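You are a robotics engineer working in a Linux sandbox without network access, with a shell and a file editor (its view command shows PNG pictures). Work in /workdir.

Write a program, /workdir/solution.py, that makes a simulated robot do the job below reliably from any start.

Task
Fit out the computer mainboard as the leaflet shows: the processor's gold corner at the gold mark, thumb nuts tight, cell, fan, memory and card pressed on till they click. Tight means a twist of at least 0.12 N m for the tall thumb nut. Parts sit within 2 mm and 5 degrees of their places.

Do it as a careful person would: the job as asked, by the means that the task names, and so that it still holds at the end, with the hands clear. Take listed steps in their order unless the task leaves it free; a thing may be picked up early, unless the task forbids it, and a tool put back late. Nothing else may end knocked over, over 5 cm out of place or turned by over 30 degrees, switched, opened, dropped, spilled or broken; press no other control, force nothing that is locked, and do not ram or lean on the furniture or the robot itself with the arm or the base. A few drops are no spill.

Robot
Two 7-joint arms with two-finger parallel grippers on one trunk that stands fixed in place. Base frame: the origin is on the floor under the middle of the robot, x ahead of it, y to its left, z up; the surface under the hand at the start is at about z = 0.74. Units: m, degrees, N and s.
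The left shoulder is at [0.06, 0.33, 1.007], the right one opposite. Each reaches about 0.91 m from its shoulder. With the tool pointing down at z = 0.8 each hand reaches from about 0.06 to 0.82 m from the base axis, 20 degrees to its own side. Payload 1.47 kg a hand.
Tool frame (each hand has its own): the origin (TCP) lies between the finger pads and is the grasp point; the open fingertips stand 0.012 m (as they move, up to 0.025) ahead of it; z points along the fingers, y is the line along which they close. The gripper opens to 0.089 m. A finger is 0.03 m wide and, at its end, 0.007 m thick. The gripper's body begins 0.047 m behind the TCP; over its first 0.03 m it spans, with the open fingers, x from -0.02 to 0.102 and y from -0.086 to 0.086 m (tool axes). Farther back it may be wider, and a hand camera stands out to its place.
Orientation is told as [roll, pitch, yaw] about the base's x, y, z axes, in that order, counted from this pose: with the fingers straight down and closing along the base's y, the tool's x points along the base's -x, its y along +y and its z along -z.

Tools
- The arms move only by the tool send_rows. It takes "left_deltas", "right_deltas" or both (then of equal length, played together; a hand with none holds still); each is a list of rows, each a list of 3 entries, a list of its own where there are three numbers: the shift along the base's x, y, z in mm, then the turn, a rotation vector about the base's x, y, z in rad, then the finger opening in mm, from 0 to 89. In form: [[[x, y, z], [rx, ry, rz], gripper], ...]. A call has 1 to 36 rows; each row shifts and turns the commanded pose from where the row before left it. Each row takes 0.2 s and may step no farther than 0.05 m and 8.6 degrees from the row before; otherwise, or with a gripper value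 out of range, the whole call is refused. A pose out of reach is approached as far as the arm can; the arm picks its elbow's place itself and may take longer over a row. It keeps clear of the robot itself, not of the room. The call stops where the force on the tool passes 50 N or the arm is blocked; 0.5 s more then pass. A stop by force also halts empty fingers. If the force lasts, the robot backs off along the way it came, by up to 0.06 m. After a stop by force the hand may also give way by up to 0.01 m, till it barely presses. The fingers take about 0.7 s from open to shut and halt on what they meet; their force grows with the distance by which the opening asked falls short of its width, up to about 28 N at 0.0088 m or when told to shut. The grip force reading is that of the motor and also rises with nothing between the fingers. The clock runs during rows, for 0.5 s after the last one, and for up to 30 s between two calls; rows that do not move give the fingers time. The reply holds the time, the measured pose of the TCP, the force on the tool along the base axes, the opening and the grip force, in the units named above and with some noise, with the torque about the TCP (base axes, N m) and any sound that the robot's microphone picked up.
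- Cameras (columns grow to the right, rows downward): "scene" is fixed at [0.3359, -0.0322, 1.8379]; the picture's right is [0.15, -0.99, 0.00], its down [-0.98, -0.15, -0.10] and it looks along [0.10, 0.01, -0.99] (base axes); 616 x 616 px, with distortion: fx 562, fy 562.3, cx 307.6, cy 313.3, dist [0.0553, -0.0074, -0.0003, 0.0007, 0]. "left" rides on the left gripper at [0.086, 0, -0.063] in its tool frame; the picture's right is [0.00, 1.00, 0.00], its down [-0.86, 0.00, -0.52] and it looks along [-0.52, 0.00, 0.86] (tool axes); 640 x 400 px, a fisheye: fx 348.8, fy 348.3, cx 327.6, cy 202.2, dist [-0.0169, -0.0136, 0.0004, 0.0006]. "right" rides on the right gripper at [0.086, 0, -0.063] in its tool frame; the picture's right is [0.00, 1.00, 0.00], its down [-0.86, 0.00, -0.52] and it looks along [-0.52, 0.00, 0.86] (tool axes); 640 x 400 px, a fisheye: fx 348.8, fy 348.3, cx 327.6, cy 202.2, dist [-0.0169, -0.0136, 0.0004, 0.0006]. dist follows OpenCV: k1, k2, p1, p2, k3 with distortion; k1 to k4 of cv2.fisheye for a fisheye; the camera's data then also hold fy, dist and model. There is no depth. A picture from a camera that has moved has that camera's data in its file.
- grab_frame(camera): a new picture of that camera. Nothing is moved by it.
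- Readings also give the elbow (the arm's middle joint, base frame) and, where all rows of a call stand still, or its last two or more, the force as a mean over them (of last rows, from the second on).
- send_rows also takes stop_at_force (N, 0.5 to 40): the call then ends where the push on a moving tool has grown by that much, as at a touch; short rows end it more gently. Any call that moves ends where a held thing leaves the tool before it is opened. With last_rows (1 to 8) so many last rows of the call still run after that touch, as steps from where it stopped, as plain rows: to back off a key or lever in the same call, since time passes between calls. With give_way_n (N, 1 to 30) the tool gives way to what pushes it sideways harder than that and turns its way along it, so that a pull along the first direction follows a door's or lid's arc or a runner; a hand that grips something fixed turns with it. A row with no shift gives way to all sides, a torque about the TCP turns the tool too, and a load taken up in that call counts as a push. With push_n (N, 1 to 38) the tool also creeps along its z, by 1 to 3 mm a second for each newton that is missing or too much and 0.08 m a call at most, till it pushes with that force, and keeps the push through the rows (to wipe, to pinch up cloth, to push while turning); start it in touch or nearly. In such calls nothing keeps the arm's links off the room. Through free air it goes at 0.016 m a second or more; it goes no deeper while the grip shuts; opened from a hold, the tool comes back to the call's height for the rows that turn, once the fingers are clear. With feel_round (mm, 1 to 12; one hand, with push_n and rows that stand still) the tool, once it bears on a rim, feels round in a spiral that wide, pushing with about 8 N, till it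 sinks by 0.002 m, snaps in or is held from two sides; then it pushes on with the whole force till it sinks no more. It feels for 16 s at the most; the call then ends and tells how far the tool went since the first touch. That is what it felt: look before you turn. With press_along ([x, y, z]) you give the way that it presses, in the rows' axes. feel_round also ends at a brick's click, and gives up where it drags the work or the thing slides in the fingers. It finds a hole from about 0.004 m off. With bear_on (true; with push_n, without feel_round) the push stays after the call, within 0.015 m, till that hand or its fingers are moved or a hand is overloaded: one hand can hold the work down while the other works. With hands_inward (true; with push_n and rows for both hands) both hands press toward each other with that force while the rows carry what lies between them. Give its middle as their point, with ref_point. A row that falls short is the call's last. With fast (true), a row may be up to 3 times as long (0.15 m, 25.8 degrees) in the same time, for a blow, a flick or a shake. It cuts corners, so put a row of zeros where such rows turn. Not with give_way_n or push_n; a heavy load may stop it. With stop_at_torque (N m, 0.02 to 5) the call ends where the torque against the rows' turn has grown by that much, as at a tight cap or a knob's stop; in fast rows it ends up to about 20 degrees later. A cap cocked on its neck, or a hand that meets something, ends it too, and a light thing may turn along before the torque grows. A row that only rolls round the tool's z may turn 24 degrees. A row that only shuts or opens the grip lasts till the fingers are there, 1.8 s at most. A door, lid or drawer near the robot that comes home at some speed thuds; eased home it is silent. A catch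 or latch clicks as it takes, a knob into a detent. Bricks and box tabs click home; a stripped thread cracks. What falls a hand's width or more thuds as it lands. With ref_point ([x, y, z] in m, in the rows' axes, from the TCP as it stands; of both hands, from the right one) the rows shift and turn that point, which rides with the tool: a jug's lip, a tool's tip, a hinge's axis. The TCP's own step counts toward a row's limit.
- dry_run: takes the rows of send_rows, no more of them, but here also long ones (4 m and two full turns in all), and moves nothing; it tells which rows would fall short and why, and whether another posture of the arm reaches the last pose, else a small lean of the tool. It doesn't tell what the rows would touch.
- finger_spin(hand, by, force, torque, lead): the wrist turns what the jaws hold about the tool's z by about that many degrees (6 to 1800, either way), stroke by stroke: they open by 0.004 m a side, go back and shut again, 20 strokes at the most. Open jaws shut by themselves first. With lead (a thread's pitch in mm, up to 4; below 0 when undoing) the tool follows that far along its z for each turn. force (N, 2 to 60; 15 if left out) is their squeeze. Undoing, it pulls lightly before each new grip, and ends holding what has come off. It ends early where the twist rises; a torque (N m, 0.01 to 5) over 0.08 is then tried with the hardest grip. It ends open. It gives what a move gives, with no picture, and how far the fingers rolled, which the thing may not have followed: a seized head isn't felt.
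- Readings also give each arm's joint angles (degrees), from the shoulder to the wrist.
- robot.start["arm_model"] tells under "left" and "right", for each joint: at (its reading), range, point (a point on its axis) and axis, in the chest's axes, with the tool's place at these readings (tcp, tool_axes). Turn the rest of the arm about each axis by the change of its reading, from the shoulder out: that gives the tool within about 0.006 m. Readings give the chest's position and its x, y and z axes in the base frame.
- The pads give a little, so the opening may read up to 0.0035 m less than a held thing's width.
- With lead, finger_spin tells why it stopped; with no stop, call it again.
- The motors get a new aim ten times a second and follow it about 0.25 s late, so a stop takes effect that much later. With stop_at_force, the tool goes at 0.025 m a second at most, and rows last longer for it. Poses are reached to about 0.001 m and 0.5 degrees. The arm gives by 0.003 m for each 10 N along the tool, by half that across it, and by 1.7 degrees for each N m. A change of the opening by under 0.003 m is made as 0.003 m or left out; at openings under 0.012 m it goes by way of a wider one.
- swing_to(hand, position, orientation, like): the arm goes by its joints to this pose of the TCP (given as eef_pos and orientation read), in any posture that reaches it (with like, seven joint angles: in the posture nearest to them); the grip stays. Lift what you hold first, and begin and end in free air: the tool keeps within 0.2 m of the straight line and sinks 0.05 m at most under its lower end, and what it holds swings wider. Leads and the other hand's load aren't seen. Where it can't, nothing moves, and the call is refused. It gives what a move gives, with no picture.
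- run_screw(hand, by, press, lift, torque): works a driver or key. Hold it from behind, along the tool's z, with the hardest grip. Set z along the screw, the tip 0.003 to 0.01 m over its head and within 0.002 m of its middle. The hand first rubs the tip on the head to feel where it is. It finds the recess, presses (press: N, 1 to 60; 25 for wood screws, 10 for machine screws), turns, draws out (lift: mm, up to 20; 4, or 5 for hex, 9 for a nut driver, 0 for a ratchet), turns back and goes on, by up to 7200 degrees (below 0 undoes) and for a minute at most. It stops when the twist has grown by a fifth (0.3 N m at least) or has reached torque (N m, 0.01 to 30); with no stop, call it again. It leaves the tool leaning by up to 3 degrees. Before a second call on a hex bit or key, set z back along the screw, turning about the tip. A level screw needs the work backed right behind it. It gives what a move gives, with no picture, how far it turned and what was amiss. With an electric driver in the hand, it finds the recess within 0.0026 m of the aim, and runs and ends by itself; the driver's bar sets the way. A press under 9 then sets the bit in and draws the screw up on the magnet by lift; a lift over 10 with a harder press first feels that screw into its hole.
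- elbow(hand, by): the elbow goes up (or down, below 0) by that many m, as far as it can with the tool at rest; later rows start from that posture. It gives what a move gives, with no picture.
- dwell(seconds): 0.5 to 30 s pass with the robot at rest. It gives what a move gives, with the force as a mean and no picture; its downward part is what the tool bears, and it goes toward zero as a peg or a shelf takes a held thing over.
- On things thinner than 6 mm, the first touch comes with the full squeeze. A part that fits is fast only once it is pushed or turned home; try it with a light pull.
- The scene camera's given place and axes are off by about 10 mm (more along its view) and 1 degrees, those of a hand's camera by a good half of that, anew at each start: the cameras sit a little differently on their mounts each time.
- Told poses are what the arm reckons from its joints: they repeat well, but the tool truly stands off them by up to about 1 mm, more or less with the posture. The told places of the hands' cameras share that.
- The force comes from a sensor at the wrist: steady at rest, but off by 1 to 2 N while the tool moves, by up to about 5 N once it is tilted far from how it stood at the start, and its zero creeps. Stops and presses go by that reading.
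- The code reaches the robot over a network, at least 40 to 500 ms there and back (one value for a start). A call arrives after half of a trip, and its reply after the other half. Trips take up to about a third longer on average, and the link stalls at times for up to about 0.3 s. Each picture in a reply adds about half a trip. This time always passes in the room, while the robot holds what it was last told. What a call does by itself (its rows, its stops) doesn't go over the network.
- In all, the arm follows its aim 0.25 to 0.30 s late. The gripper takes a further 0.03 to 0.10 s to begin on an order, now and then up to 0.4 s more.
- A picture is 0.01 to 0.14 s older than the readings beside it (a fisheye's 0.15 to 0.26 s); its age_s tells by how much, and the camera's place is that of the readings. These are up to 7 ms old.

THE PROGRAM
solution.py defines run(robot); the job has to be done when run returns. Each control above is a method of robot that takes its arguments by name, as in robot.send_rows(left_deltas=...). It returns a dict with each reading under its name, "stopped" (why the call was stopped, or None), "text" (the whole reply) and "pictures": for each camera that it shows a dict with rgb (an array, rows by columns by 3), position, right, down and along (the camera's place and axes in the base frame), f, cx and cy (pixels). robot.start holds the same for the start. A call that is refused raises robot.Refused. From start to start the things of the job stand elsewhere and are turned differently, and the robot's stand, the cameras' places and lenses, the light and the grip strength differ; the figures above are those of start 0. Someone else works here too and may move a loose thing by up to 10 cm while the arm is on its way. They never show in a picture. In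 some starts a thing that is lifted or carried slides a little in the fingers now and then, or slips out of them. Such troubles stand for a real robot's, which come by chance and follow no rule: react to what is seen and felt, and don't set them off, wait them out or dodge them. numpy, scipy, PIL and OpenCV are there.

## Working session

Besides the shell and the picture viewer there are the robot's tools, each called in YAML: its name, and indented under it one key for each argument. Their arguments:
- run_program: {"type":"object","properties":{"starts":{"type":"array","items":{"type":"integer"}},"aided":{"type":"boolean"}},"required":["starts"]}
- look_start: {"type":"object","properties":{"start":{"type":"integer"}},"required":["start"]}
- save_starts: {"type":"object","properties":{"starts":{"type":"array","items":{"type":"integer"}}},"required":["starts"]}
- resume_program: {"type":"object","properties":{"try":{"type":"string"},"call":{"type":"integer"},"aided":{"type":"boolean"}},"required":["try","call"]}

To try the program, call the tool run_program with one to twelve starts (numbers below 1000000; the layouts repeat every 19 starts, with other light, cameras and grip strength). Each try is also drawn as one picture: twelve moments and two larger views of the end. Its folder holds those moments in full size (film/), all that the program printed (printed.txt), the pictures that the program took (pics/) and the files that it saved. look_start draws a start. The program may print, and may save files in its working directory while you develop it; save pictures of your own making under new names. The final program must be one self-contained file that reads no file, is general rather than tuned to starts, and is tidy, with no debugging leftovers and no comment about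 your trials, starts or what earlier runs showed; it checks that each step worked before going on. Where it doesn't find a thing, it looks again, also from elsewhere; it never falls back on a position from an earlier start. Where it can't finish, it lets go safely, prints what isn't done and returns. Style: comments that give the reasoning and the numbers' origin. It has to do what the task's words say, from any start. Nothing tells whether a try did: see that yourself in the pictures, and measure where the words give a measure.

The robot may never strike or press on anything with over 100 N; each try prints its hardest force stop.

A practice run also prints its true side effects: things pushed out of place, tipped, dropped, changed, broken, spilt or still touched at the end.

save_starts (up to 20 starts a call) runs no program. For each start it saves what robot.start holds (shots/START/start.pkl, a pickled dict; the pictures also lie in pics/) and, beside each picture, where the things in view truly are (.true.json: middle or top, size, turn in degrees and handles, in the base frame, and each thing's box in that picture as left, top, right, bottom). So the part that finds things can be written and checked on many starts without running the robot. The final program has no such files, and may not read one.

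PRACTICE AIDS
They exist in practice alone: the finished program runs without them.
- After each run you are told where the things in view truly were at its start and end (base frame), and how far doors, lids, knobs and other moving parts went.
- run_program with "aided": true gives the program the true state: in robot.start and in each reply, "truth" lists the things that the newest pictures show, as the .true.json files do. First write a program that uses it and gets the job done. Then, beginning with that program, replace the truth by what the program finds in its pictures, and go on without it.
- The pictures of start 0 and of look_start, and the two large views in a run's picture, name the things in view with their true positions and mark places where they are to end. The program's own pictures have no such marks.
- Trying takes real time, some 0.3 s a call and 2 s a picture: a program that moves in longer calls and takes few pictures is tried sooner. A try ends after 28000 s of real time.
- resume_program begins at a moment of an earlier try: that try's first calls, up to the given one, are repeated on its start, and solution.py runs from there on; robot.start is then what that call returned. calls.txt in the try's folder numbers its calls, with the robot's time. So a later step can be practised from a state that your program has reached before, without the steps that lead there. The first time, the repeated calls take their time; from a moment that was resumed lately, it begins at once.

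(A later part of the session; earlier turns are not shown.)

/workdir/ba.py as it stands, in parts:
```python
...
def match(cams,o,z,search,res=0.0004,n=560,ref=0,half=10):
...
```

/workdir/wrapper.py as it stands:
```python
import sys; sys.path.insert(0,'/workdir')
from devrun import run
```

View /tmp/sheet.png

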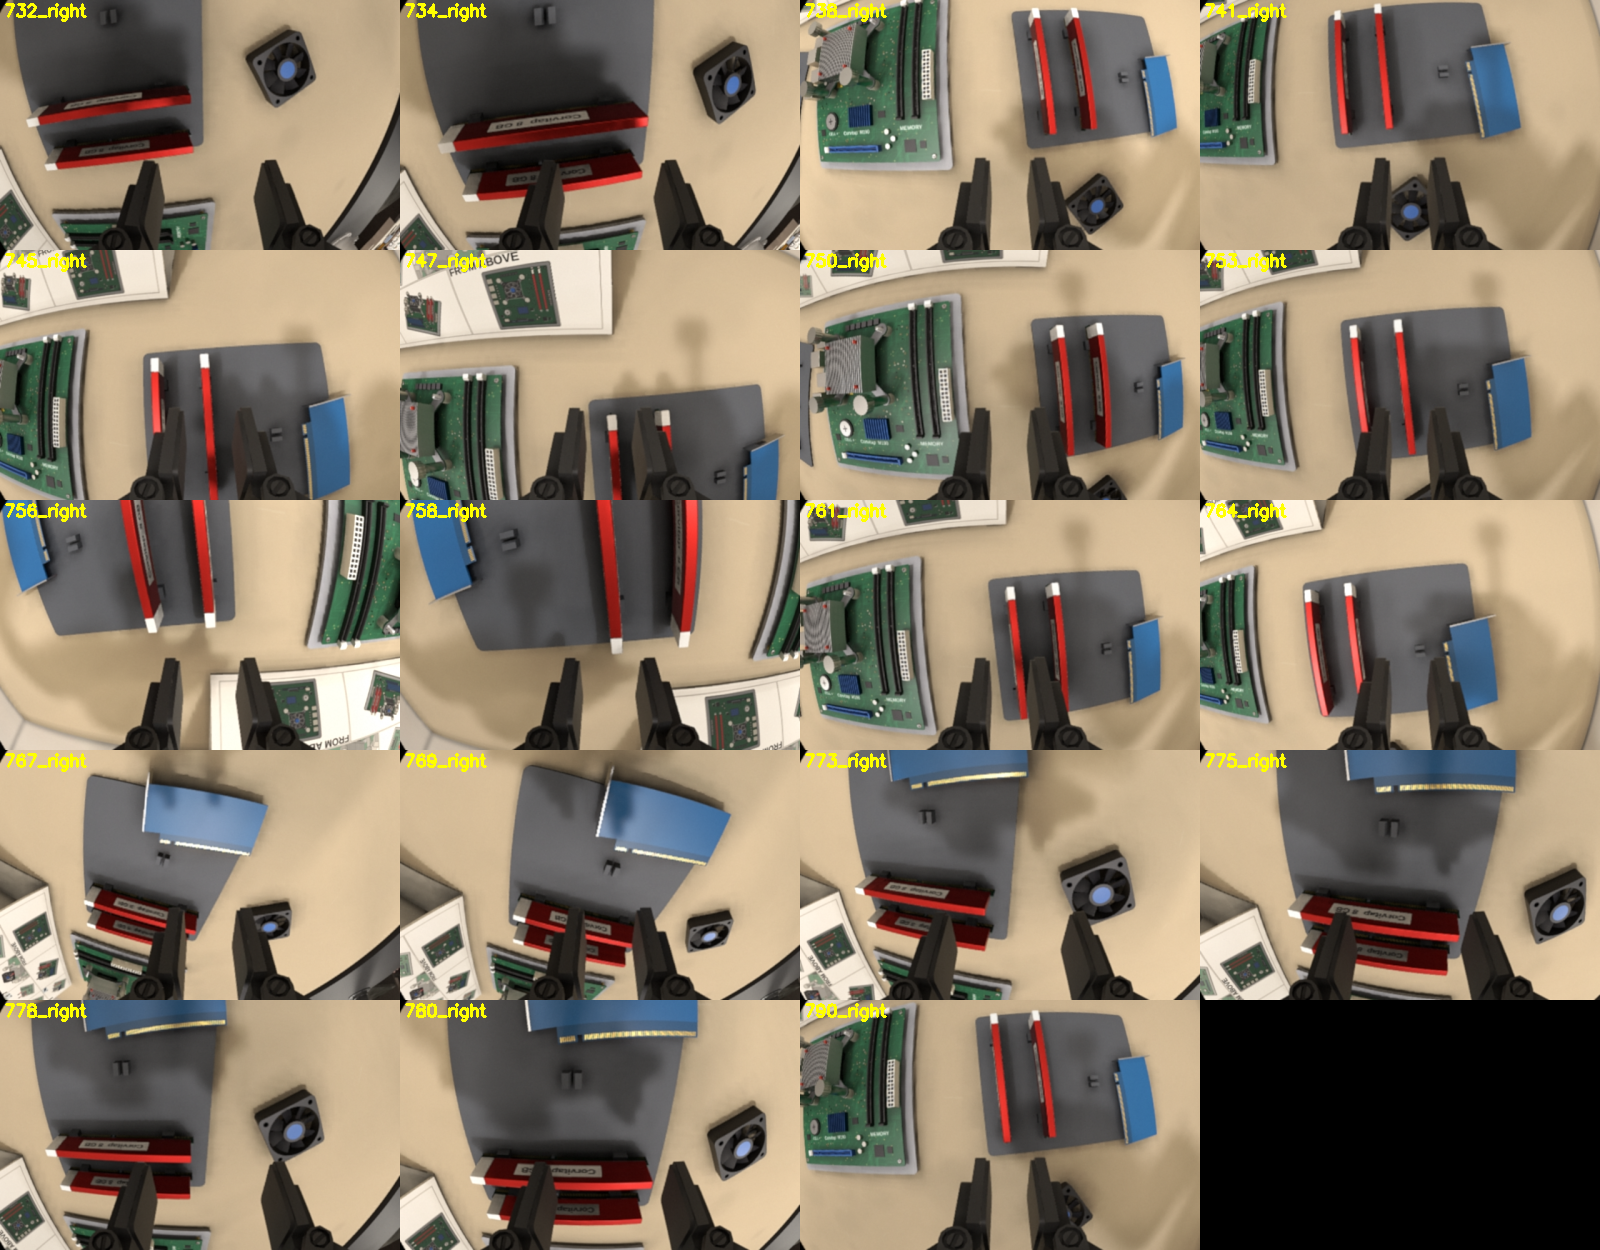

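```bash
cd /workdir && cat > k54.py <<'EOF'
import glob,re,numpy as np,collections,sys
D=collections.defaultdict(list)
for f in sorted(glob.glob('runs/0[23]*_start*/log.txt')):
    if int(f[5:8])<int(sys.argv[1]): continue
    for l in open(f):
        m=re.match(r'@ (note True|examine) (.+?) \[.*share ([\d.]+) ev (-?\d+) rest (\d+)(B?) TRUE-mid \[(.*?)\]',l)
        if m:
            d=np.linalg.norm([float(x) for x in m[7].split()])
            if d>12 and d<25: continue
            D[m[2],m[1][:4],'true' if d<=12 else 'false'].append((float(m[3]),int(m[4])))
for k in sorted(D):
    a=np.array(D[k]); q=(0,2,10,50) if k[2]=='true' else (50,80,95,100)
    print(k,len(a),'share',np.percentile(a[:,0],q).round(2),'ev',np.percentile(a[:,1],q).round(0))
EOF
python3 k54.py 22; echo '{"p":0,"skip":1,"order":[[]]}' > inject.json; cp wrapper.py solution.py
```

```text
('card', 'exam', 'true') 77 share [0.66 0.66 0.7  0.8 ] ev [116. 119. 125. 204.]
('card', 'note', 'false') 2 share [0.42 0.47 0.49 0.5 ] ev [17. 21. 23. 24.]
('card', 'note', 'true') 109 share [0.45 0.58 0.63 0.72] ev [ 13.  29. 102. 186.]
('cell', 'exam', 'false') 24 share [0.68 0.73 0.84 1.  ] ev [17. 18. 21. 25.]
('cell', 'exam', 'true') 121 share [0.63 0.73 0.88 1.  ] ev [15. 20. 30. 32.]
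('cell', 'note', 'false') 16 share [0.87 1.   1.   1.  ] ev [29. 32. 32. 32.]
('cell', 'note', 'true') 119 share [0.56 0.83 0.95 1.  ] ev [11. 19. 27. 40.]
('fan', 'exam', 'false') 13 share [0.42 0.45 0.47 0.48] ev [19. 24. 28. 31.]
('fan', 'exam', 'true') 52 share [0.41 0.43 0.65 0.94] ev [ 17.  23. 120. 132.]
('fan', 'note', 'false') 47 share [0.51 0.54 0.59 0.67] ev [30. 41. 54. 61.]
('fan', 'note', 'true') 83 share [0.43 0.65 0.88 0.97] ev [ 32.  93. 112. 160.]
('heat sink', 'exam', 'true') 68 share [0.7  0.73 0.75 0.8 ] ev [210. 212. 222. 252.]
('heat sink', 'note', 'true') 98 share [0.71 0.72 0.77 0.82] ev [227. 240. 265. 321.]
('memory stick', 'exam', 'false') 2 share [0.47 0.49 0.51 0.51] ev [34. 37. 38. 39.]
('memory stick', 'exam', 'true') 269 share [0.41 0.48 0.52 0.61] ev [30. 35. 46. 71.]
('memory stick', 'note', 'false') 10 share [0.48 0.49 0.55 0.59] ev [26. 40. 50. 55.]
('memory stick', 'note', 'true') 240 share [0.46 0.53 0.58 0.65] ev [ 16.  46.  81. 126.]
('processor', 'exam', 'true') 112 share [0.39 0.4  0.42 0.82] ev [ 22.  26.  32. 186.]
('processor', 'note', 'true') 115 share [0.38 0.39 0.43 0.79] ev [ 25.  31.  55. 227.]
('spacer', 'exam', 'false') 1 share [0.72 0.72 0.72 0.72] ev [31. 31. 31. 31.]
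('spacer', 'exam', 'true') 371 share [0.67 0.71 0.77 0.91] ev [27. 36. 49. 65.]
('spacer', 'note', 'false') 6 share [0.68 0.68 0.7  0.71] ev [46. 58. 62. 63.]
('spacer', 'note', 'true') 379 share [0.62 0.68 0.82 0.92] ev [14. 23. 39. 86.]
('thumb nut', 'exam', 'false') 135 share [0.58 0.68 0.75 0.8 ] ev [32. 51. 60. 74.]
('thumb nut', 'exam', 'true') 235 share [0.42 0.45 0.59 0.71] ev [12. 15. 39. 60.]
('thumb nut', 'note', 'false') 82 share [0.62 0.69 0.73 0.79] ev [ 54.  77.  90. 105.]
('thumb nut', 'note', 'true') 330 share [0.42 0.47 0.54 0.66] ev [13. 26. 40. 64.]
```

run_program:
  starts: [274,278]
  aided: true

```text
start 274: the program ran to its end; ended at 154 s after 81 calls; force stops 0; side effects: none; picture: runs/039_start274/film.png
truly, at the start (base frame, m): computer mainboard middle [0.645, 0.071, 0.761], turned -86.0 degrees; processor middle [0.552, 0.291, 0.753], turned -102.0 degrees; finned heat sink middle [0.338, -0.118, 0.759], turned 112.0 degrees; nylon spacer middle [0.44, 0.133, 0.746], turned 163.0 degrees; nylon spacer middle [0.688, 0.301, 0.75], turned -132.0 degrees; nylon spacer middle [0.808, 0.375, 0.746], turned -93.0 degrees; nylon spacer middle [0.505, 0.123, 0.746], turned -69.0 degrees; coin cell middle [0.569, 0.374, 0.753], turned -102.0 degrees; tall thumb nut middle [0.683, 0.44, 0.75], turned 72.0 degrees; tall thumb nut middle [0.672, 0.335, 0.752], turned -107.0 degrees; tall thumb nut middle [0.633, 0.307, 0.755], turned -11.0 degrees; tall thumb nut middle [0.701, 0.256, 0.752], turned -107.0 degrees; square fan middle [0.5, -0.204, 0.747], turned -52.0 degrees; memory stick middle [0.65, -0.134, 0.761], turned -84.0 degrees; memory stick middle [0.654, -0.175, 0.761], turned -84.0 degrees;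 network card middle [0.635, -0.299, 0.748], turned -167.0 degrees
truly, at the end (base frame, m): computer mainboard middle [0.645, 0.071, 0.761], turned -86.0 degrees; processor middle [0.552, 0.291, 0.753], turned -102.0 degrees; finned heat sink middle [0.338, -0.118, 0.759], turned 112.0 degrees; nylon spacer middle [0.44, 0.133, 0.746], turned 163.0 degrees; nylon spacer middle [0.688, 0.301, 0.75], turned -132.0 degrees; nylon spacer middle [0.808, 0.375, 0.746], turned -93.0 degrees; nylon spacer middle [0.505, 0.123, 0.746], turned -69.0 degrees; coin cell middle [0.569, 0.374, 0.753], turned -102.0 degrees; tall thumb nut middle [0.683, 0.44, 0.75], turned 72.0 degrees; tall thumb nut middle [0.672, 0.335, 0.752], turned -107.0 degrees; tall thumb nut middle [0.633, 0.307, 0.755], turned -11.0 degrees; tall thumb nut middle [0.701, 0.256, 0.752], turned -107.0 degrees; square fan middle [0.5, -0.204, 0.747], turned -52.0 degrees; memory stick middle [0.65, -0.134, 0.761], turned -84.0 degrees; memory stick middle [0.654, -0.175, 0.761], turned -84.0 degrees; network card middle [0.635, -0.299, 0.748], turned -167.0 degrees

start 278: the program ran to its end; ended at 163 s after 81 calls; force stops 0; side effects: none; picture: runs/039_start278/film.png
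truly, at the start (base frame, m): computer mainboard middle [0.582, 0.005, 0.761], turned -93.0 degrees; processor middle [0.542, 0.24, 0.753], turned -95.0 degrees; finned heat sink middle [0.469, -0.189, 0.759], turned -27.0 degrees; nylon spacer middle [0.579, 0.359, 0.75], turned 61.0 degrees; nylon spacer middle [0.47, 0.185, 0.746], turned -65.0 degrees; nylon spacer middle [0.517, 0.324, 0.75], turned -24.0 degrees; nylon spacer middle [0.437, 0.129, 0.746], turned 172.0 degrees; coin cell middle [0.549, 0.325, 0.753], turned -95.0 degrees; tall thumb nut middle [0.687, 0.415, 0.747], turned -131.0 degrees; tall thumb nut middle [0.771, 0.294, 0.747], turned 75.0 degrees; tall thumb nut middle [0.684, 0.207, 0.752], turned 60.0 degrees; tall thumb nut middle [0.73, 0.087, 0.747], turned 126.0 degrees; square fan middle [0.383, -0.385, 0.747], turned 49.0 degrees; memory stick middle [0.643, -0.159, 0.761], turned -87.0 degrees; memory stick middle [0.645, -0.201, 0.761], turned -87.0 degrees; network card middle [0.71, -0.343, 0.75], turned 157.0 degrees
truly, at the end (base frame, m): computer mainboard middle [0.582, 0.005, 0.761], turned -93.0 degrees; processor middle [0.542, 0.24, 0.753], turned -95.0 degrees; finned heat sink middle [0.469, -0.189, 0.759], turned -27.0 degrees; nylon spacer middle [0.579, 0.359, 0.75], turned 61.0 degrees; nylon spacer middle [0.47, 0.185, 0.746], turned -65.0 degrees; nylon spacer middle [0.517, 0.324, 0.75], turned -24.0 degrees; nylon spacer middle [0.437, 0.129, 0.746], turned 172.0 degrees; coin cell middle [0.549, 0.325, 0.753], turned -95.0 degrees; tall thumb nut middle [0.687, 0.415, 0.747], turned -131.0 degrees; tall thumb nut middle [0.771, 0.294, 0.747], turned 75.0 degrees; tall thumb nut middle [0.684, 0.207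, 0.752], turned 60.0 degrees; tall thumb nut middle [0.73, 0.087, 0.747], turned 126.0 degrees; square fan middle [0.383, -0.385, 0.747], turned 49.0 degrees; memory stick middle [0.643, -0.159, 0.761], turned -87.0 degrees; memory stick middle [0.645, -0.201, 0.761], turned -87.0 degrees; network card middle [0.71, -0.343, 0.75], turned 157.0 degrees
```

```bash
cd /workdir && cp sol_038.py solution.py && wc -l solution.py src/*.py && ls runs | tail -15 && cat k52.py && cat st.sh
```

```text
  2273 solution.py
    10 src/00_about.py
   130 src/10_geometry.py
   321 src/20_vision.py
   142 src/30_models.py
   277 src/40_arm.py
    92 src/45_calibrate.py
   238 src/50_search.py
   125 src/60_grips.py
   259 src/70_plan.py
   683 src/80_job.py
  4550 total
037_start5
037_start6
037_start7
038_start266
038_start267
038_start268
038_start269
038_start270
038_start273
038_start274
038_start277
038_start278
038_start279
039_start274
039_start278
from rv import *
# replays the first survey offline for some kinds
kinds=[KS[n] for n in sys.argv[1].split(',')]
for r in sys.argv[2:]:
    R=recs(r); S=[i for i,d in enumerate(R) if d['stack']==['survey']][:11]; V=[view(R[i]) for i in S]
    s=scene(R[S[-1]+1]); old=list(s.things); out=[]
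    for kind in kinds:
        s.things=[t for t in old if SEARCH_ORDER.index(t.kind)<SEARCH_ORDER.index(kind)]
        for _ in range(len(SEATS[kind].places)+1):
            f=search(kind,kind.rests,V,s.floor,s.known(),place_of(s.board),700)
            if f: s.things.append(f); out.append('%.2f/%.0f/%.1f'%(f.share,f.evidence,min(norm(f.middle-t.middle) for t in old if t.kind is kind)))
            else: out.append('none')
    print(r,*out)
#!/bin/bash
# st.sh RUN_START fromDrop : compact story
G='^@' W=${W:-150} ./lg $1 | awk -v k=$2 '/DROP/{n++} n>=k' | grep -v -E '@ (board|PRINT|pick_up|release $|load|show_load|press from|lowered|insert|nudge|put_down|hand_over)' | sed -e 's/memory stick/stk/g; s/the fingers did not get hold of the/NOHOLD/; s/lies otherwise than it seemed/OTHERWISE/; s/has slipped out of the fingers/SLIPPED/; s/ 1[5-9]:[0-9:]*$//; s/ 2[0-3]:[0-9:]*$//; s/^@ //; s/share //; s/setback //' | sed -n "${3:-1},${4:-70}p"
```

```bash
cd /workdir && cat src/80_job.py
```

```text
# ---------------------------------------------------------------------------
# The job
# ---------------------------------------------------------------------------


class Seat:
    """Where the parts of a kind go on the board, and four heights of their foot there: clear of
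    all that is in the way, low enough to have entered, where it is let go, and at home.
    A part that is pressed home while it is held gets at most this push (N)."""

    def __init__(self, places, clear, entered, release, home, push=0):
        self.places = [np.array(place, float) for place in places]
        self.clear, self.entered, self.release, self.home, self.push = clear, entered, release, home, push


# In the leaflet's order. The heights come from lowering each part till it touches. The fan clicks
# at about 19 N, a stick at 12 to 19 N and the card at 5 N; from 27 N on, they slide in the fingers.
SEATS = {
    PROCESSOR: Seat([SOCKET], 8, 6.8, 3.1, 3.1),
    CELL: Seat([HOLDER], 8, 6, 2.2, 1),
    SPACER: Seat(STUDS, 28.5, 20, 4, 0),
    SINK: Seat([SOCKET], 24, 12, 7.4, 7.4),
    NUT: Seat(STUDS, 28.5, 22, 18.7, 13.7),
    FAN: Seat([SOCKET], 49, 44.5, 41, 41, push=30),
    STICK: Seat([(x, 21.4) for x in MEMORY_SLOTS], 15, 10.5, 1, 1, push=21),
    CARD: Seat([(-22, CARD_SLOT)], 12, 5, 0.7, 0.7, push=21),
}

# Big and plain things come first, so that they are blanked out when the small ones are sought.
SEARCH_ORDER = LEAFLET, PEG_MAT, CLIP_MAT, STICK, CARD, FAN, SINK, PROCESSOR, NUT, CELL, SPACER
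# Small parts are first sought within this distance of the peg mat, on which they are laid out.
NEAR_PEG_MAT = {PROCESSOR: 120, NUT: 270, CELL: 110, SPACER: 280}
CONVINCING = 8  # the least evidence for a find

# Places for the hand cameras that together cover the table. The fingers hide a part of each
# picture, so when something is missing, the table is looked over again from shifted places.
SURVEY = np.array([(740, 60), (770, 400), (600, 360), (440, 420), (440, 270), (360, 120),
                   (750, -270), (600, -240), (470, -270), (440, -180), (360, -40)])
SURVEY_SHIFTS = np.array([(50, -70), (-60, 70), (0, 0)])
OVER_THE_BOARD = (-25, 75), (-25, -75), (-100, 0)  # from its middle; they look behind all its tall parts
PERCHES = 4, 16, 24, 34, 46, 58, 72  # heights over the table at which a fallen part may come to rest

# Offsets (mm) at which a part is tried in turn; the seats take a part from about 0.7 mm off.
TRIALS = [(0, 0), (0, 0), (0, 0), *circle(0, 0, 0.9, 4), *circle(0, 0, 1.8, 6)]
ATTEMPTS = 30  # for each part

PITCH = 0.8  # mm a turn; the studs are M5


class Unfinished(Exception):
    """The job can't go on."""


class Job:
    def __init__(self, robot):
        self.scene = Scene()
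        self.arms = left, right = Arm(robot, 'left'), Arm(robot, 'right')
        left.partner, right.partner = right, left
        self.free = {kind: list(seat.places) for kind, seat in SEATS.items()}  # the places not yet filled
        self.doubted = []  # finds that a closer look didn't bear out
        self.lost = []  # things to be looked for, each where it was last known to be
        self.upset = set()  # the kinds of which one may have toppled
        self.fumbles = 0  # grips that have failed in a row
        self.board_views = {}  # the board as it looked before the present kind of part was brought to it

    # -- Getting about --------------------------------------------------------

    def room(self, arm, tools):
        """The least room round the hand and its load at each of these poses."""
        obstacles = np.concatenate([self.scene.solids(), arm.partner.solids_at(arm.partner.pose)])
        return gaps(arm.solids_at(np.asarray(tools)), obstacles).min((1, 2))

    def travel(self, arm, goal):
        """Goes up, swings across at the least height that leaves room all the way, and comes down."""
        ways = []
        for z in np.arange(min(arm.pose[2, 3], goal[2, 3], 1080), 1100, 20):
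            start = arm.raised(arm.pose, z)
            first, last = arm.chain.solve([start, arm.raised(goal, z)])
            if np.isfinite(last).all():
                path = np.linspace(np.where(np.isnan(first), arm.joints, first), last, 30)
                ways.append((self.room(arm, arm.chain.forward(path)[0]).min(), start, path))
                if ways[-1][0] > 14:
                    break
        room, start, path = max(ways, key=lambda way: way[0], default=(0, None, None))
        if room > 3 and apart(start, arm.pose)[0] > 1:
            arm.move(start)
        # The robot refuses a swing that strays far from the straight line; a third of it doesn't.
        if room <= 3 or not (arm.swing(path[-1]) or all(map(arm.swing, path[9::10]))):
            raise Setback(f'the {arm.name} arm has no free way')
        arm.move(goal)

    def park(self, arm):
        if apart(arm.pose, arm.parking)[0] > 10:
            self.travel(arm, arm.parking)

    def look_down(self, arm, x, y, z):
        """A picture from over this place, or from as near as the arm gets."""
        self.park(arm.partner)
        arm.jaws = 20.0  # at this opening the fingers hide the least
        # Nearer, the wrist would meet the trunk, and farther to the right, the forearm the wall.
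        self.travel(arm, arm.raised(overhead(np.clip(x, 360, 780), np.clip(y, -300, 560), z), 0))
        return arm.look()

    def looks(self, places, z=1000.0, arm=None):
        """Pictures from over those of these places that can be got to, each under its place's number.
        Unless an arm is named, the one on that side is tried first."""
        views = {}
        for number, (x, y) in enumerate(places):
            for looker in [arm] if arm else self.arms[::-1 if y < 0 else 1]:
                with contextlib.suppress(Setback):
                    views[number] = self.look_down(looker, x, y, z)
                    break
        return views

    # -- Calibrating ----------------------------------------------------------

    def calibrate(self, arm):
        """Finds the board, and from it how the camera really sits on this hand."""
        side = 1 if arm.name == 'left' else -1
        for x, y in (560, 30 + 40 * side), (660, 30 + 40 * side), (620, 30 - 60 * side), (520, 30 + 160 * side):
            with contextlib.suppress(Setback):
                if self.calibrate_from(arm, self.look_down(arm, x, y, 1080)):
                    return
        raise Unfinished('the mainboard was not found')

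    def calibrate_from(self, arm, overview):
        board = board_in(overview)
        if board is None:
            return False
        views, sightings = [overview], [(overview.tool, inv(overview.pose) @ board)]
        arm.camera.mount, board = hand_and_eye(sightings, levelled(board))
        self.scene.board = levelled(board)
        # Turning the tool tells where the camera sits, and shifting it tells how it is turned.
        for yaw, aside in (45, 35), (130, -35), (-130, 35), (-45, -35):
            out = board[:2, 3] + (-25, aside) - arm.chain.shoulder[:2]
            place = arm.chain.shoulder[:2] + out * min(1, 660 / norm(out))
            bearing = np.degrees(np.arctan2(out[1], out[0]))
            with contextlib.suppress(Setback):
                self.travel(arm, shift(*place, TABLE_Z + TRAY + 95) @ hand(bearing + yaw))
            view = arm.look()
            seen = board_near(view, board, 24)
            if seen is not None:
                views.append(view)
                sightings.append((view.tool, inv(view.pose) @ seen))
                arm.camera.mount, board = hand_and_eye(sightings, board)
        if len(views) < 4:
            return False
        # The pictures tell heights to only about 2 mm; a touch tells them far better.
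        too_high = self.touch_table(arm, bare_spots(views, board)) - TABLE_Z
        board, agreement = polish(arm.camera, views, shift(z=too_high) @ levelled(board))
        if agreement > 0.6:
            arm.camera.balance = arm.camera.balance * colour_balance(views, board)
            arm.count_heights_from(too_high)
            self.scene.board = levelled(board)
        return agreement > 0.6

    def touch_table(self, arm, spots):
        """The table's height as this arm reads it."""
        for spot in spots[:30:6]:
            arm.jaws = 0.0
            touching = shift(*spot) @ hand(0) @ shift(z=-tip_z(0))
            self.travel(arm, shift(z=60) @ touching)
            if not arm.steer(shift(z=5) @ touching, pace=3, stop_at_force=5):
                arm.send(arm.still(12), push_n=4)
            height = arm.pose[2, 3] - tip_z(0)
            arm.move(shift(z=60) @ touching)
            if abs(height - TABLE_Z) < 2.5:  # else something lies there; the cell is the thinnest, at 3.2 mm
                return height
        return TABLE_Z

    # -- Keeping track of things ----------------------------------------------

    def missing(self, kind):
        return (len(self.free[kind]) if kind in SEATS else 1) > len(self.scene.loose(kind))

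    def note(self, thing):
        """Adds a find to the scene if it is convincing, and tells whether it is."""
        convincing = thing is not None and thing.evidence > CONVINCING
        if convincing:
            self.scene.things.append(self.scene.settle(thing) if thing.kind in SEATS else thing)
        return convincing

    def find(self, kind, views, areas):
        """Finds one more such thing on the table, in the first of these areas that has one."""
        known = self.scene.known() + [thing for thing in self.doubted if thing.kind is kind]
        rests = kind.fallen if kind in self.upset else kind.rests
        return any(self.note(search(kind, rests, views, self.scene.floor, known, *area)) for area in areas)

    def look_over_board(self):
        return self.looks(self.scene.board[:2, 3] + OVER_THE_BOARD, arm=self.arms[0])

    def find_propped(self, kind, views, known, centre, radius):
        """Finds such a part at whatever height and slant it has come to rest."""
        finds = (search(kind, kind.propped, views, self.scene.perch(TABLE_Z + height), known, centre, radius)
                 for height in PERCHES)
        return self.note(best_of(find for find in finds if find and self.scene.sunk(find) < 5))

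    def find_on_board(self, kind):
        """Finds such a part on or beside the board, where it is told from the clutter by being new."""
        views = [view.since(self.board_views[number], TABLE_Z + TRAY)
                 for number, view in self.look_over_board().items() if number in self.board_views]
        known = [thing for thing in self.scene.known() + self.doubted if thing.kind is kind]
        return self.find_propped(kind, views, known, place_of(self.scene.board), 190)

    def survey(self, places):
        """Looks the table over from these places, and finds whatever is missing from the scene."""
        views = self.looks(places).values()
        board = place_of(self.scene.board)
        for kind in SEARCH_ORDER:
            areas = [(board + (190, 0, 0), 200)] if kind is LEAFLET else [(board, 700)]
            if kind in NEAR_PEG_MAT:
                areas[:0] = [(place_of(mat.pose), NEAR_PEG_MAT[kind] + more)
                             for mat in self.scene.loose(PEG_MAT) for more in (0, 150)]
            while self.missing(kind) and self.find(kind, views, areas):
                pass

    def seek(self, thing):
        """Looks for a thing that is no longer where it was, and may have fallen or rolled away."""
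        kind, place = thing.kind, thing.middle
        self.upset.add(kind)
        if self.missing(kind) and norm(place[:2] - self.scene.board[:2, 3]) < 170:
            self.find_on_board(kind)
        if self.missing(kind):
            views = self.looks(place[:2] + [(-20, 50), (-20, -50)], 980).values()
            if not self.find(kind, views, [(place, 60), (place, 150), (place, 260)]):
                known = [thing for thing in self.scene.known() + self.doubted if thing.kind in (kind, MAINBOARD)]
                self.find_propped(kind, views, known, place, 100)

    def close_ups(self, arm, tool):
        """Pictures from beside this grip and from over it, where the hand then stays."""
        self.park(arm.partner)
        hover = shift(z=HOVER) @ tool
        beside = (tool @ shift(*aside, -70) for aside in ((0, 45), (0, -45), (30, 0), (-30, 0)))
        free = (pose for pose in beside if arm.reaches(pose)[0] and self.room(arm, [pose])[0] > 10)
        self.travel(arm, next(free, hover))
        views = [arm.look()]
        arm.move(shift(z=max(0, arm.aim[2, 3] - hover[2, 3])) @ hover, hover)
        return views + [arm.look()]

    def examine(self, arm, thing, tool):
        """Looks closely at the thing that is to be taken with this grip, and returns it as it really lies."""
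        kind, views = thing.kind, self.close_ups(arm, tool)
        self.scene.things.remove(thing)
        known, floor, rests = self.scene.known(), self.scene.floor, kind.fallen if thing.rest.flat else kind.rests
        # What lies awkwardly shows differently from each side, so the pictures of it are gathered.
        older = thing.views if thing.looks or thing.rest.flat else []
        if thing.rest.propped:
            others = [other for other in known if other.kind is kind]
            perch = self.scene.perch(thing.foot[2])
            seen = search(kind, kind.propped, views, perch, others, thing.foot, CLOSE_BY, thing, older)
        else:
            seen = search(kind, rests, views, floor, known, thing.foot, CLOSE_BY, thing, older)
        lately = share([matches(v, kind.shape, inv(v.pose) @ seen.pose) for v in seen.views[:2]]) if seen else 0
        if lately < 0.6:
            # Someone may have moved it, by 100 mm at the most.
            far = search(kind, rests, views, floor, known, thing.foot, 130)
            moved = far and far.share > max(0.55, lately) and not (seen and alike(far, seen))
            seen = far if moved else seen if lately > 0.8 * kind.share else None
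        if not seen:
            self.doubted.append(thing)
            self.lost.append(thing)
            raise Setback(f'the {kind.name} is not where it was')
        seen.looks = thing.looks + 1
        self.scene.things.append(self.scene.settle(seen))
        return seen

    def sight_board(self, arm, view):
        """Brings the board's pose up to date from this picture."""
        bare = view.without(self.scene.fitted() + ([arm.held] if arm.load else []))
        board = levelled(self.scene.board)
        seen, agreement = refine(BOARD, [bare], board, [5, 5, 0.5, 0.1, 0.1, 3], (10, 6, 4, 3, 2))
        if agreement < 0.4:
            seen = board_near(bare, board, 110)
            if seen is None:
                raise Setback('the mainboard does not show where it was')
        self.scene.board = seen

    def load_in(self, arm, own, foreign=None):
        """The held thing's pose in the hand, from this hand's picture and perhaps one of the other's,
        and the shift by which that other arm reckons it elsewhere, which is about a millimetre."""
< truncated lines 283-384 >
...t_force=4):
            arm.steer(last, pace=1.5, stop_at_force=5)
        arm.move(shift(*2 * unit(place_of(first) - place_of(last))) @ arm.pose, shift(z=HOVER) @ arm.pose, pace=10)

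    def pick_up(self, thing, plan):
        arm, grip, kind = plan.arm, plan.grip, thing.kind
        arm.jaws = grip.open
        seen = self.examine(arm, thing, plan.start @ grip.pose)
        part = Thing(kind, kind.aligned(seen.pose, plan.start))
        distance, angle = apart(part.pose, plan.start)
        obstacles = self.scene.solids(but=seen)
        free = np.isfinite(effort(arm, np.array([part.pose @ grip.pose]), gripper(grip.open, grip.width), obstacles)[0])
        if not free and distance < min(seen.looks, 3) and angle < 8 * min(seen.looks, 2):
            part.pose = plan.start  # in a tight place, the planned grip is as good as the picture
        elif not free or distance > 8 or angle > 15:
            self.fumbles += seen.looks > 2
            raise Setback(f'the {kind.name} lies otherwise than it seemed')
        self.scene.things.remove(seen)
        tool = part.pose @ grip.pose
        blocked = arm.steer(shift(z=HOVER - 10) @ tool) or arm.steer(shift(z=8) @ tool, pace=3, stop_at_force=5)
        # Round the cell's pedestal there is nothing to touch, so the fingertips go to its foot by the
        # readings. Any lower, they would land on its holder's rim and drop it in from too high.
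        perched = kind is CELL and not seen.rest.flat
        if not blocked and arm.steer(shift(z=-0.3 if perched else -1.5 * grip.feel) @ tool, pace=0.6, stop_at_force=3):
            blocked = arm.pose[2, 3] > tool[2, 3] + 3
            arm.move(shift(z=0.5) @ arm.pose)
        elif not blocked and perched and arm.pose[2, 3] > tool[2, 3] - 0.4:
            arm.steer(shift(z=-0.6) @ arm.pose, stop_at_force=3)
        # No part weighs more than 2 N, so one that holds the hand back is caught on something.
        if blocked or not arm.take_hold(part, grip) or arm.move(shift(z=20) @ arm.aim, pace=4, stop_at_force=10):
            arm.release(grip.open)
            arm.move(shift(z=HOVER) @ tool)
            self.scene.snags.append(tool)
            self.lost.append(seen)
            self.fumbles += 1
            raise Setback(f'the fingers did not get hold of the {kind.name}')
        self.fumbles = 0
        arm.move(shift(z=HOVER - 20) @ arm.aim)

    def hand_over(self, giver, hold, given, taken):
        kind, taker = giver.load.kind, giver.partner
        self.travel(giver, given @ inv(giver.load.pose))
        self.sight_load(giver, giver.look())
        taker.jaws = hold.open
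        tool = kind.aligned(giver.held.pose, taken) @ hold.pose
        self.travel(taker, tool @ shift(z=-80))
        taker.move(tool @ shift(z=-30))
        part = Thing(kind, kind.aligned(self.sight_load(giver, giver.look(), taker.look()), taken))
        tool = part.pose @ hold.pose
        taker.steer(tool @ shift(z=-20))
        if taker.steer(tool, pace=1.5, stop_at_force=5) or not taker.take_hold(part, hold):
            taker.set_jaws(hold.open)
            raise Setback(f'the {taker.name} hand did not get hold of the {kind.name}')
        giver.release(giver.grip.open)
        giver.move(giver.aim @ shift(z=-30), pace=10)
        self.sight_load(taker, taker.look(), giver.look())
        giver.move(giver.aim @ shift(z=-50))
        self.park(giver)

    def put_down(self, arm, goal):
        """Lays the held thing on the table at this pose."""
        self.park(arm.partner)
        self.travel(arm, shift(z=HOVER) @ goal @ inv(arm.load.pose))
        self.sight_load(arm, arm.look())
        tool = goal @ inv(arm.load.pose)
        if not arm.steer(shift(z=8) @ tool, pace=3, stop_at_force=5):
            arm.steer(shift(z=-4) @ tool, pace=0.7, stop_at_force=3)
        self.lost.append(arm.held)  # it may yet roll or topple
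        arm.leave(arm.grip.open)

    # -- Fitting a part -------------------------------------------------------

    def insert(self, arm, place):
        """Lowers the held part into its seat, given as a pose on the board, and lets go."""
        kind = arm.load.kind
        seat = SEATS[kind]

        def tool(height, offset=(0, 0)):
            return self.scene.board @ shift(*offset, height - place[2, 3]) @ place @ inv(arm.load.pose)

        def foot():
            return (inv(self.scene.board) @ arm.held.pose)[2, 3]

        def sight():
            view = arm.look()
            self.sight_board(arm, view)
            if kind is not STICK:
                self.sight_load(arm, view)
            return view

        # A stick is so long that a degree of tilt jams it. One camera misses that much, so it
        # only has to tell whether the stick still sits as two have seen it.
        doubtful, shown = kind is STICK, None
        for trial, offset in enumerate(TRIALS):
            if doubtful:
                shown = self.show_load(arm)
                drawn_out = (arm.load.pose @ arm.grip.pose)[2, 3] > max(arm.grip.rise - 3, 2.5)
                if drawn_out or (trial and self.room_for_hand(arm, tool(seat.release)) < -1.5):
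                    raise Setback(f'the {kind.name} has slid too far in the fingers')
            if doubtful or not trial:
                self.travel(arm, tool(seat.clear + 25))
                sight()
            arm.move(tool(seat.clear + 12))
            arm.steer(tool(seat.clear + 7))
            view = sight()
            doubtful = kind is STICK and self.has_slid(arm, shown, view)
            if doubtful:
                continue
            if not arm.reaches(tool(seat.release))[0]:
                raise Setback(f'the {kind.name} sits in the fingers so that the arm falls short')
            arm.steer(tool(seat.clear + 3, offset))
            arm.steer(tool(seat.clear, offset))
            arm.steer(tool((seat.entered if seat.push else seat.release) - 1, offset), pace=0.7, stop_at_force=4)
            entered = foot() < seat.entered
            if entered and (not seat.push or arm.press(seat.push)):
                arm.leave(arm.grip.release)
                return
            arm.move(shift(z=seat.clear + 3 - foot()) @ arm.pose, pace=3)
            doubtful = entered or trial % 4 == 1
        raise Setback(f'the {kind.name} does not go in')

    def room_for_hand(self, arm, tool):
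        return gaps(solids(tool, gripper(arm.opening)), self.scene.solids()).min()

    def press_cell(self, arm, home):
        """The fingers that hold the cell land on its holder, so it is pressed with their tips
        afterwards. Tells whether it has clicked."""
        ways = choices([arm], CELL, [self.scene.board @ home], FINGERTIPS, self.scene.solids())
        if not ways:
            return False
        (_, grip), (_, cell) = min(ways.items(), key=lambda way: way[1][0])
        arm.jaws, clicks = 0.0, arm.clicks
        with contextlib.suppress(Setback):
            self.travel(arm, shift(z=20) @ cell @ grip.pose)
            arm.steer(shift(z=4) @ cell @ grip.pose, pace=3, stop_at_force=5)
            arm.press(27)  # it clicks at about 20 N
            arm.move(shift(z=HOVER) @ cell @ grip.pose)
        return arm.clicks > clicks

    def stroke_for(self, nut):
        """The arm and the tool's poses, 7.5 degrees apart and clockwise, for the best stroke at this nut."""
        best = np.inf, None, None, None
        turns = np.array([turn(z=-angle) for angle in np.arange(0, 360, 7.5)])
        for arm, grip in itertools.product(self.arms, (grip for grip in GRIPS[NUT] if grip.use == FIT)):
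            tools = nut @ turns @ grip.pose
            cost = effort(arm, tools, gripper(grip.open, grip.width), self.scene.solids())
            for first, count in itertools.product(range(len(turns)), (29, 23, 17, 13, 9, 6)):
                run = (first + np.arange(count)) % len(turns)
                total = cost[run].max() + grip.cost + 60 / count + (arm.pose[2, 3] > 950)
                if total < best[0]:
                    best = total, arm, grip, tools[run]
        if best[1] is None:
            raise Unfinished('neither hand can turn the thumb nut')
        return best[1:]

    def tighten(self, home):
        """Runs the nut down its stud and tightens it. The fingers stay at the height of its home."""
        arm, grip, tools = self.stroke_for(self.scene.board @ home)
        self.park(arm.partner)
        arm.jaws = grip.open
        before = self.scene.board
        self.travel(arm, shift(z=30) @ tools[0])
        self.sight_board(arm, arm.look())
        tools = self.scene.board @ inv(before) @ tools
        arm.steer(shift(z=19) @ tools[0])
        try:
            return not arm.steer(tools[0], pace=1.5, stop_at_force=5) and self.run_down(arm, grip, tools)
        finally:
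            arm.release(grip.open)
            arm.move(shift(z=HOVER) @ arm.pose)

    def run_down(self, arm, grip, tools):
        """Turns the nut stroke by stroke, and tells whether the twist has stopped three in a row."""
        upright = tools[0, 2, 2] < -0.999
        turned, stops = 0.0, 0
        while turned < 9 * 360:  # its 5 mm take a little over 6 turns
            arm.set_jaws(grip.shut)
            if abs(arm.opening - grip.width) > 3.5:
                return False
            # The twist is asked with a margin, and slowly, as the arm follows its stop 0.25 s late.
            pace = 3 if stops else 7.5 if not upright else 22.5 if turned < 5 * 360 else 15
            angle = min(7.5 * (len(tools) - 1), 35 * pace)
            start, axis = arm.pose, arm.aim if upright else arm.aim @ inv(grip.pose) @ shift(z=40)
            sinking = angle / 360 * PITCH
            stopped = arm.orbit(axis, -angle, -sinking, pace, stop_at_torque=0.2 if stops else 0.1)
            stops = stops + 1 if stopped else 0
            if stops == 3:
                return True
            if stopped:
                angle = (yaw_of(start) - yaw_of(arm.pose) + 20) % 360 - 20
            turned += angle
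            arm.set_jaws(grip.open)
            arm.orbit(arm.aim if upright else axis, angle, sinking, 22.5 if upright else 7.5)
            if stopped or apart(arm.pose, tools[0])[0] > 1.2:
                arm.steer(tools[0])
        return False

    def shows_at_home(self, arm, kind, home):
        """Whether the part shows at home, from where the hand is or else from above."""
        x, y, _ = place_of(self.scene.board @ home)
        for look in arm.look, lambda: self.look_down(arm, x - 30, y, 960):
            with contextlib.suppress(Setback):
                view = look()
                self.sight_board(arm, view)
                wanted = self.scene.board @ home
                pose, agreement = refine(kind.shape, [view], wanted, [1.5, 1.5, 1, 1, 1, 2])
                distance, angle = apart(kind.aligned(pose, wanted), wanted)
                # A processor that rides on its socket's rim also fits fairly well, but better when tilted.
                tilts = [turn(z=side) @ shift(1.5, 0, 1.2) @ turn(y=-4) @ turn(z=-side) for side in ALL_ROUND]
                riding = max((refine(kind.shape, [view], wanted @ tilt, [1.5, 1.5, 1, 4, 4, 2])[1]
                              for tilt in tilts if kind is PROCESSOR), default=0)
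                if agreement > max(0.4, riding - 0.05) and distance < 2 and angle < 5:
                    return True
        return False

    def secure(self, arm, kind, home):
        """Does what is left to do to a part that has been let go in its seat, and tells whether it
        is fast there. A click or the twist tells that; otherwise a picture has to."""
        if kind is CELL:
            return self.press_cell(arm, home)
        for _ in range(3 if kind is NUT else 0):
            with contextlib.suppress(Setback):
                if self.tighten(home):
                    return True
        return bool(SEATS[kind].push) or self.shows_at_home(arm, kind, home)

    def attempt(self, kind):
        """Fits one more part of this kind and says so, or, if none lies well for that, shifts one."""
        thing, plan = self.choose(kind)
        if not plan:
            self.nudge(thing)
            return False
        self.pick_up(thing, plan)
        arm, place = plan.arm, inv(self.scene.board) @ plan.goal
        if plan.handover:
            self.hand_over(arm, *plan.handover)
            arm = arm.partner
        if not plan.final:
            self.put_down(arm, plan.goal)
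            return False
        self.insert(arm, place)
        home = shift(z=SEATS[kind].home - place[2, 3]) @ place
        if not self.secure(arm, kind, home):
            self.lost.append(Thing(kind, self.scene.board @ home))
            raise Setback(f'the {kind.name} has not stayed in its place')
        self.scene.mounted.append((kind, home))
        self.free[kind] = [free for free in self.free[kind] if norm(free - place[:2, 3]) > 3]
        return True

    def free_hands(self):
        """Draws the hands apart, and lays down what they hold."""
        if apart(*(arm.pose for arm in self.arms))[0] < 150:
            for arm in sorted(self.arms, key=lambda arm: bool(arm.load)):
                arm.move(arm.pose @ shift(z=-60), pace=15)
        for arm in self.arms:
            if arm.load:
                self.put_down(arm, resting_place(self.scene, arm))

    def fit(self, kind):
        """Fits one more part of this kind, whatever goes wrong on the way."""
        for _ in range(ATTEMPTS):
            try:
                self.free_hands()
                while self.lost:
                    self.seek(self.lost.pop())
                if self.attempt(kind):
                    return
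            except Setback as setback:
                print(f'{setback}; trying again')
                if isinstance(setback, Slipped):
                    self.lost.append(setback.thing)
        raise Unfinished(f'the {kind.name} could not be fitted')

    def work(self):
        for arm in reversed(self.arms):
            self.calibrate(arm)
        self.survey(SURVEY)
        for mat in self.scene.loose(CLIP_MAT):  # its outline is the same from both ends; the sticks tell them apart
            if sum(apply(inv(mat.pose), stick.middle)[0] for stick in self.scene.loose(STICK)) < 0:
                mat.pose = mat.pose @ turn(z=180)
        for kind in SEATS:
            self.board_views = self.look_over_board()
            while self.free[kind]:
                self.fit(kind)

    def withdraw(self):
        for arm in 2 * self.arms:  # twice, as one arm may bar the other's way
            with contextlib.suppress(Setback):
                self.free_hands()
                self.park(arm)


def run(robot):
    job = Job(robot)
    try:
        job.work()
    except Unfinished as reason:
        undone = ', '.join(f'{len(free)} x {kind.name}' for kind, free in job.free.items() if free)
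        print(f'Stopped, as {reason}. Not done: {undone}')
    job.withdraw()
```

```bash
cd /workdir && sed -n 280,388p src/80_job.py
```

```text
    def load_in(self, arm, own, foreign=None):
        """The held thing's pose in the hand, from this hand's picture and perhaps one of the other's,
        and the shift by which that other arm reckons it elsewhere, which is about a millimetre."""
        shape, pads = arm.load.kind.shape, shift(z=tip_z(arm.grip.width) - 4)
        foreign = foreign and foreign.without([arm], 0)

        def fit(x, z, pitch):
            def in_tool(change):
                return pads @ step(change[:6] + (x, 0, z, 0, pitch, 0)) @ inv(pads) @ arm.load.pose

            def from_beside(change):
                return inv(foreign.pose) @ shift(*change[6:]) @ arm.pose @ in_tool(change)

            sightings = [(own, shape, lambda change: inv(arm.camera.mount) @ in_tool(change))]
            if foreign:
                sightings.append((foreign, shape, from_beside))
            # The pads leave the thing free to slide and turn only in their own plane.
            change, counts = adjust(sightings, [1.5, 0.3, 2 if foreign else 0.7, 0.4, 2, 0.4, 0.8, 0.8, 0.8])
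            return share(counts) - 0.03 * any((x, z, pitch)), in_tool(change), shift(*change[6:])

        # One picture can't tell a slide along the fingers from one across them; two can, even a long one.
        slides = [(0, 0, 0), *(5 * np.eye(3)), *(-5 * np.eye(3))] if foreign else [(0, 0, 0)]
        if arm.load.kind in (PROCESSOR, CELL):  # so little of these is held that they pivot easily
            slides += [(0, 0, -7), (0, 0, 7)]
        return max((fit(*slide) for slide in slides), key=lambda found: found[0])[1:]

    def sight_load(self, arm, own, foreign=None):
        """Brings the held thing's pose in the hand up to date, and returns it as the other arm reckons it."""
        arm.load.pose, mismatch = self.load_in(arm, own, foreign)
        return mismatch @ arm.held.pose

    def has_slid(self, arm, earlier, view):
        """Whether the held thing sits otherwise in these two pictures of this hand. Fits of one and
        the same hold differ by up to 0.6 mm and 1 degree."""
        distance, angle = apart(self.load_in(arm, earlier)[0], self.load_in(arm, view)[0])
        return distance > 0.65 or angle > 1.1

    def show_load(self, arm):
        """Holds the part upright before the other hand's camera, which sees from the side how it
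        sits. Returns this hand's picture of that moment."""
        helper, side = arm.partner, 1 if arm.name == 'right' else -1
        tool = turn(z=-yaw_of(inv(arm.load.pose))) @ inv(arm.load.pose)
        tool[:3, 3] = 450, -30 * side, 865
        self.travel(arm, tool)
        helper.jaws = 20.0
        self.travel(helper, shift(450, 95 * side, 840) @ hand(-90 * side, 65))
        own = arm.look()
        self.sight_load(arm, own, helper.look())
        helper.move(helper.aim @ shift(z=-40))
        self.park(helper)
        return own

    # -- Taking a part --------------------------------------------------------

    def easiest(self, things, only_aside=False):
        """Of these parts the one with the easiest plan, and that plan, or None."""
        best = None
        for thing in things:
            places = np.array([shift(*place, SEATS[thing.kind].release) for place in self.free[thing.kind]])
            plan = plan_for(self.scene, self.arms, thing, places, only_aside)
            if plan and (not best or plan.cost < best[1].cost):
                best = thing, plan
            if best and best[1].cost < DETOUR:
                break
        return best

    def choose(self, kind):
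        """The part of this kind that is easiest to fit, or else one that is in its way, and its
        plan. Without a plan, the part is to be nudged."""
        for again, offset in enumerate([None, *SURVEY_SHIFTS]):
            if again:
                # What can't even be nudged may be a false find, so at first it is passed over.
                self.doubted = self.doubted + self.scene.loose(kind) if again == 1 else []
                self.scene.things = [thing for thing in self.scene.things if thing.kind is not kind]
                if kind in self.upset:
                    self.find_on_board(kind)
                if self.missing(kind):
                    self.survey(SURVEY + offset)
            parts = self.scene.loose(kind)
            best = self.easiest(parts)
            if best and self.fumbles < 3:
                return best
            for part in [best[0]] if best else parts:
                if nudge_for(self.scene, self.arms, part):
                    return part, None
            neighbours = [thing for thing in self.scene.things if self.free.get(thing.kind) and thing.kind is not kind
                          and any(gaps(thing.solids, part.solids).min() < 35 for part in parts)]
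            best = best or self.easiest(neighbours, only_aside=True)
            if best:
                return best
        raise Unfinished(f'neither hand can take the {kind.name}' if parts else f'no {kind.name} was found')

    def nudge(self, thing):
        """Pushes the thing a little way, unless it has first to be looked at closely."""
        arm, arm.jaws, first, last = nudge_for(self.scene, self.arms, thing)
        if not thing.looks:
            self.examine(arm, thing, first)
            return
        self.park(arm.partner)
        self.travel(arm, shift(z=HOVER) @ first)
        self.scene.things.remove(thing)
        self.scene.snags.append(first)
        self.lost.append(thing)
        self.fumbles = 0
        if not arm.steer(first, pace=2, stop_at_force=4):
            arm.steer(last, pace=1.5, stop_at_force=5)
        arm.move(shift(*2 * unit(place_of(first) - place_of(last))) @ arm.pose, shift(z=HOVER) @ arm.pose, pace=10)

    def pick_up(self, thing, plan):
```

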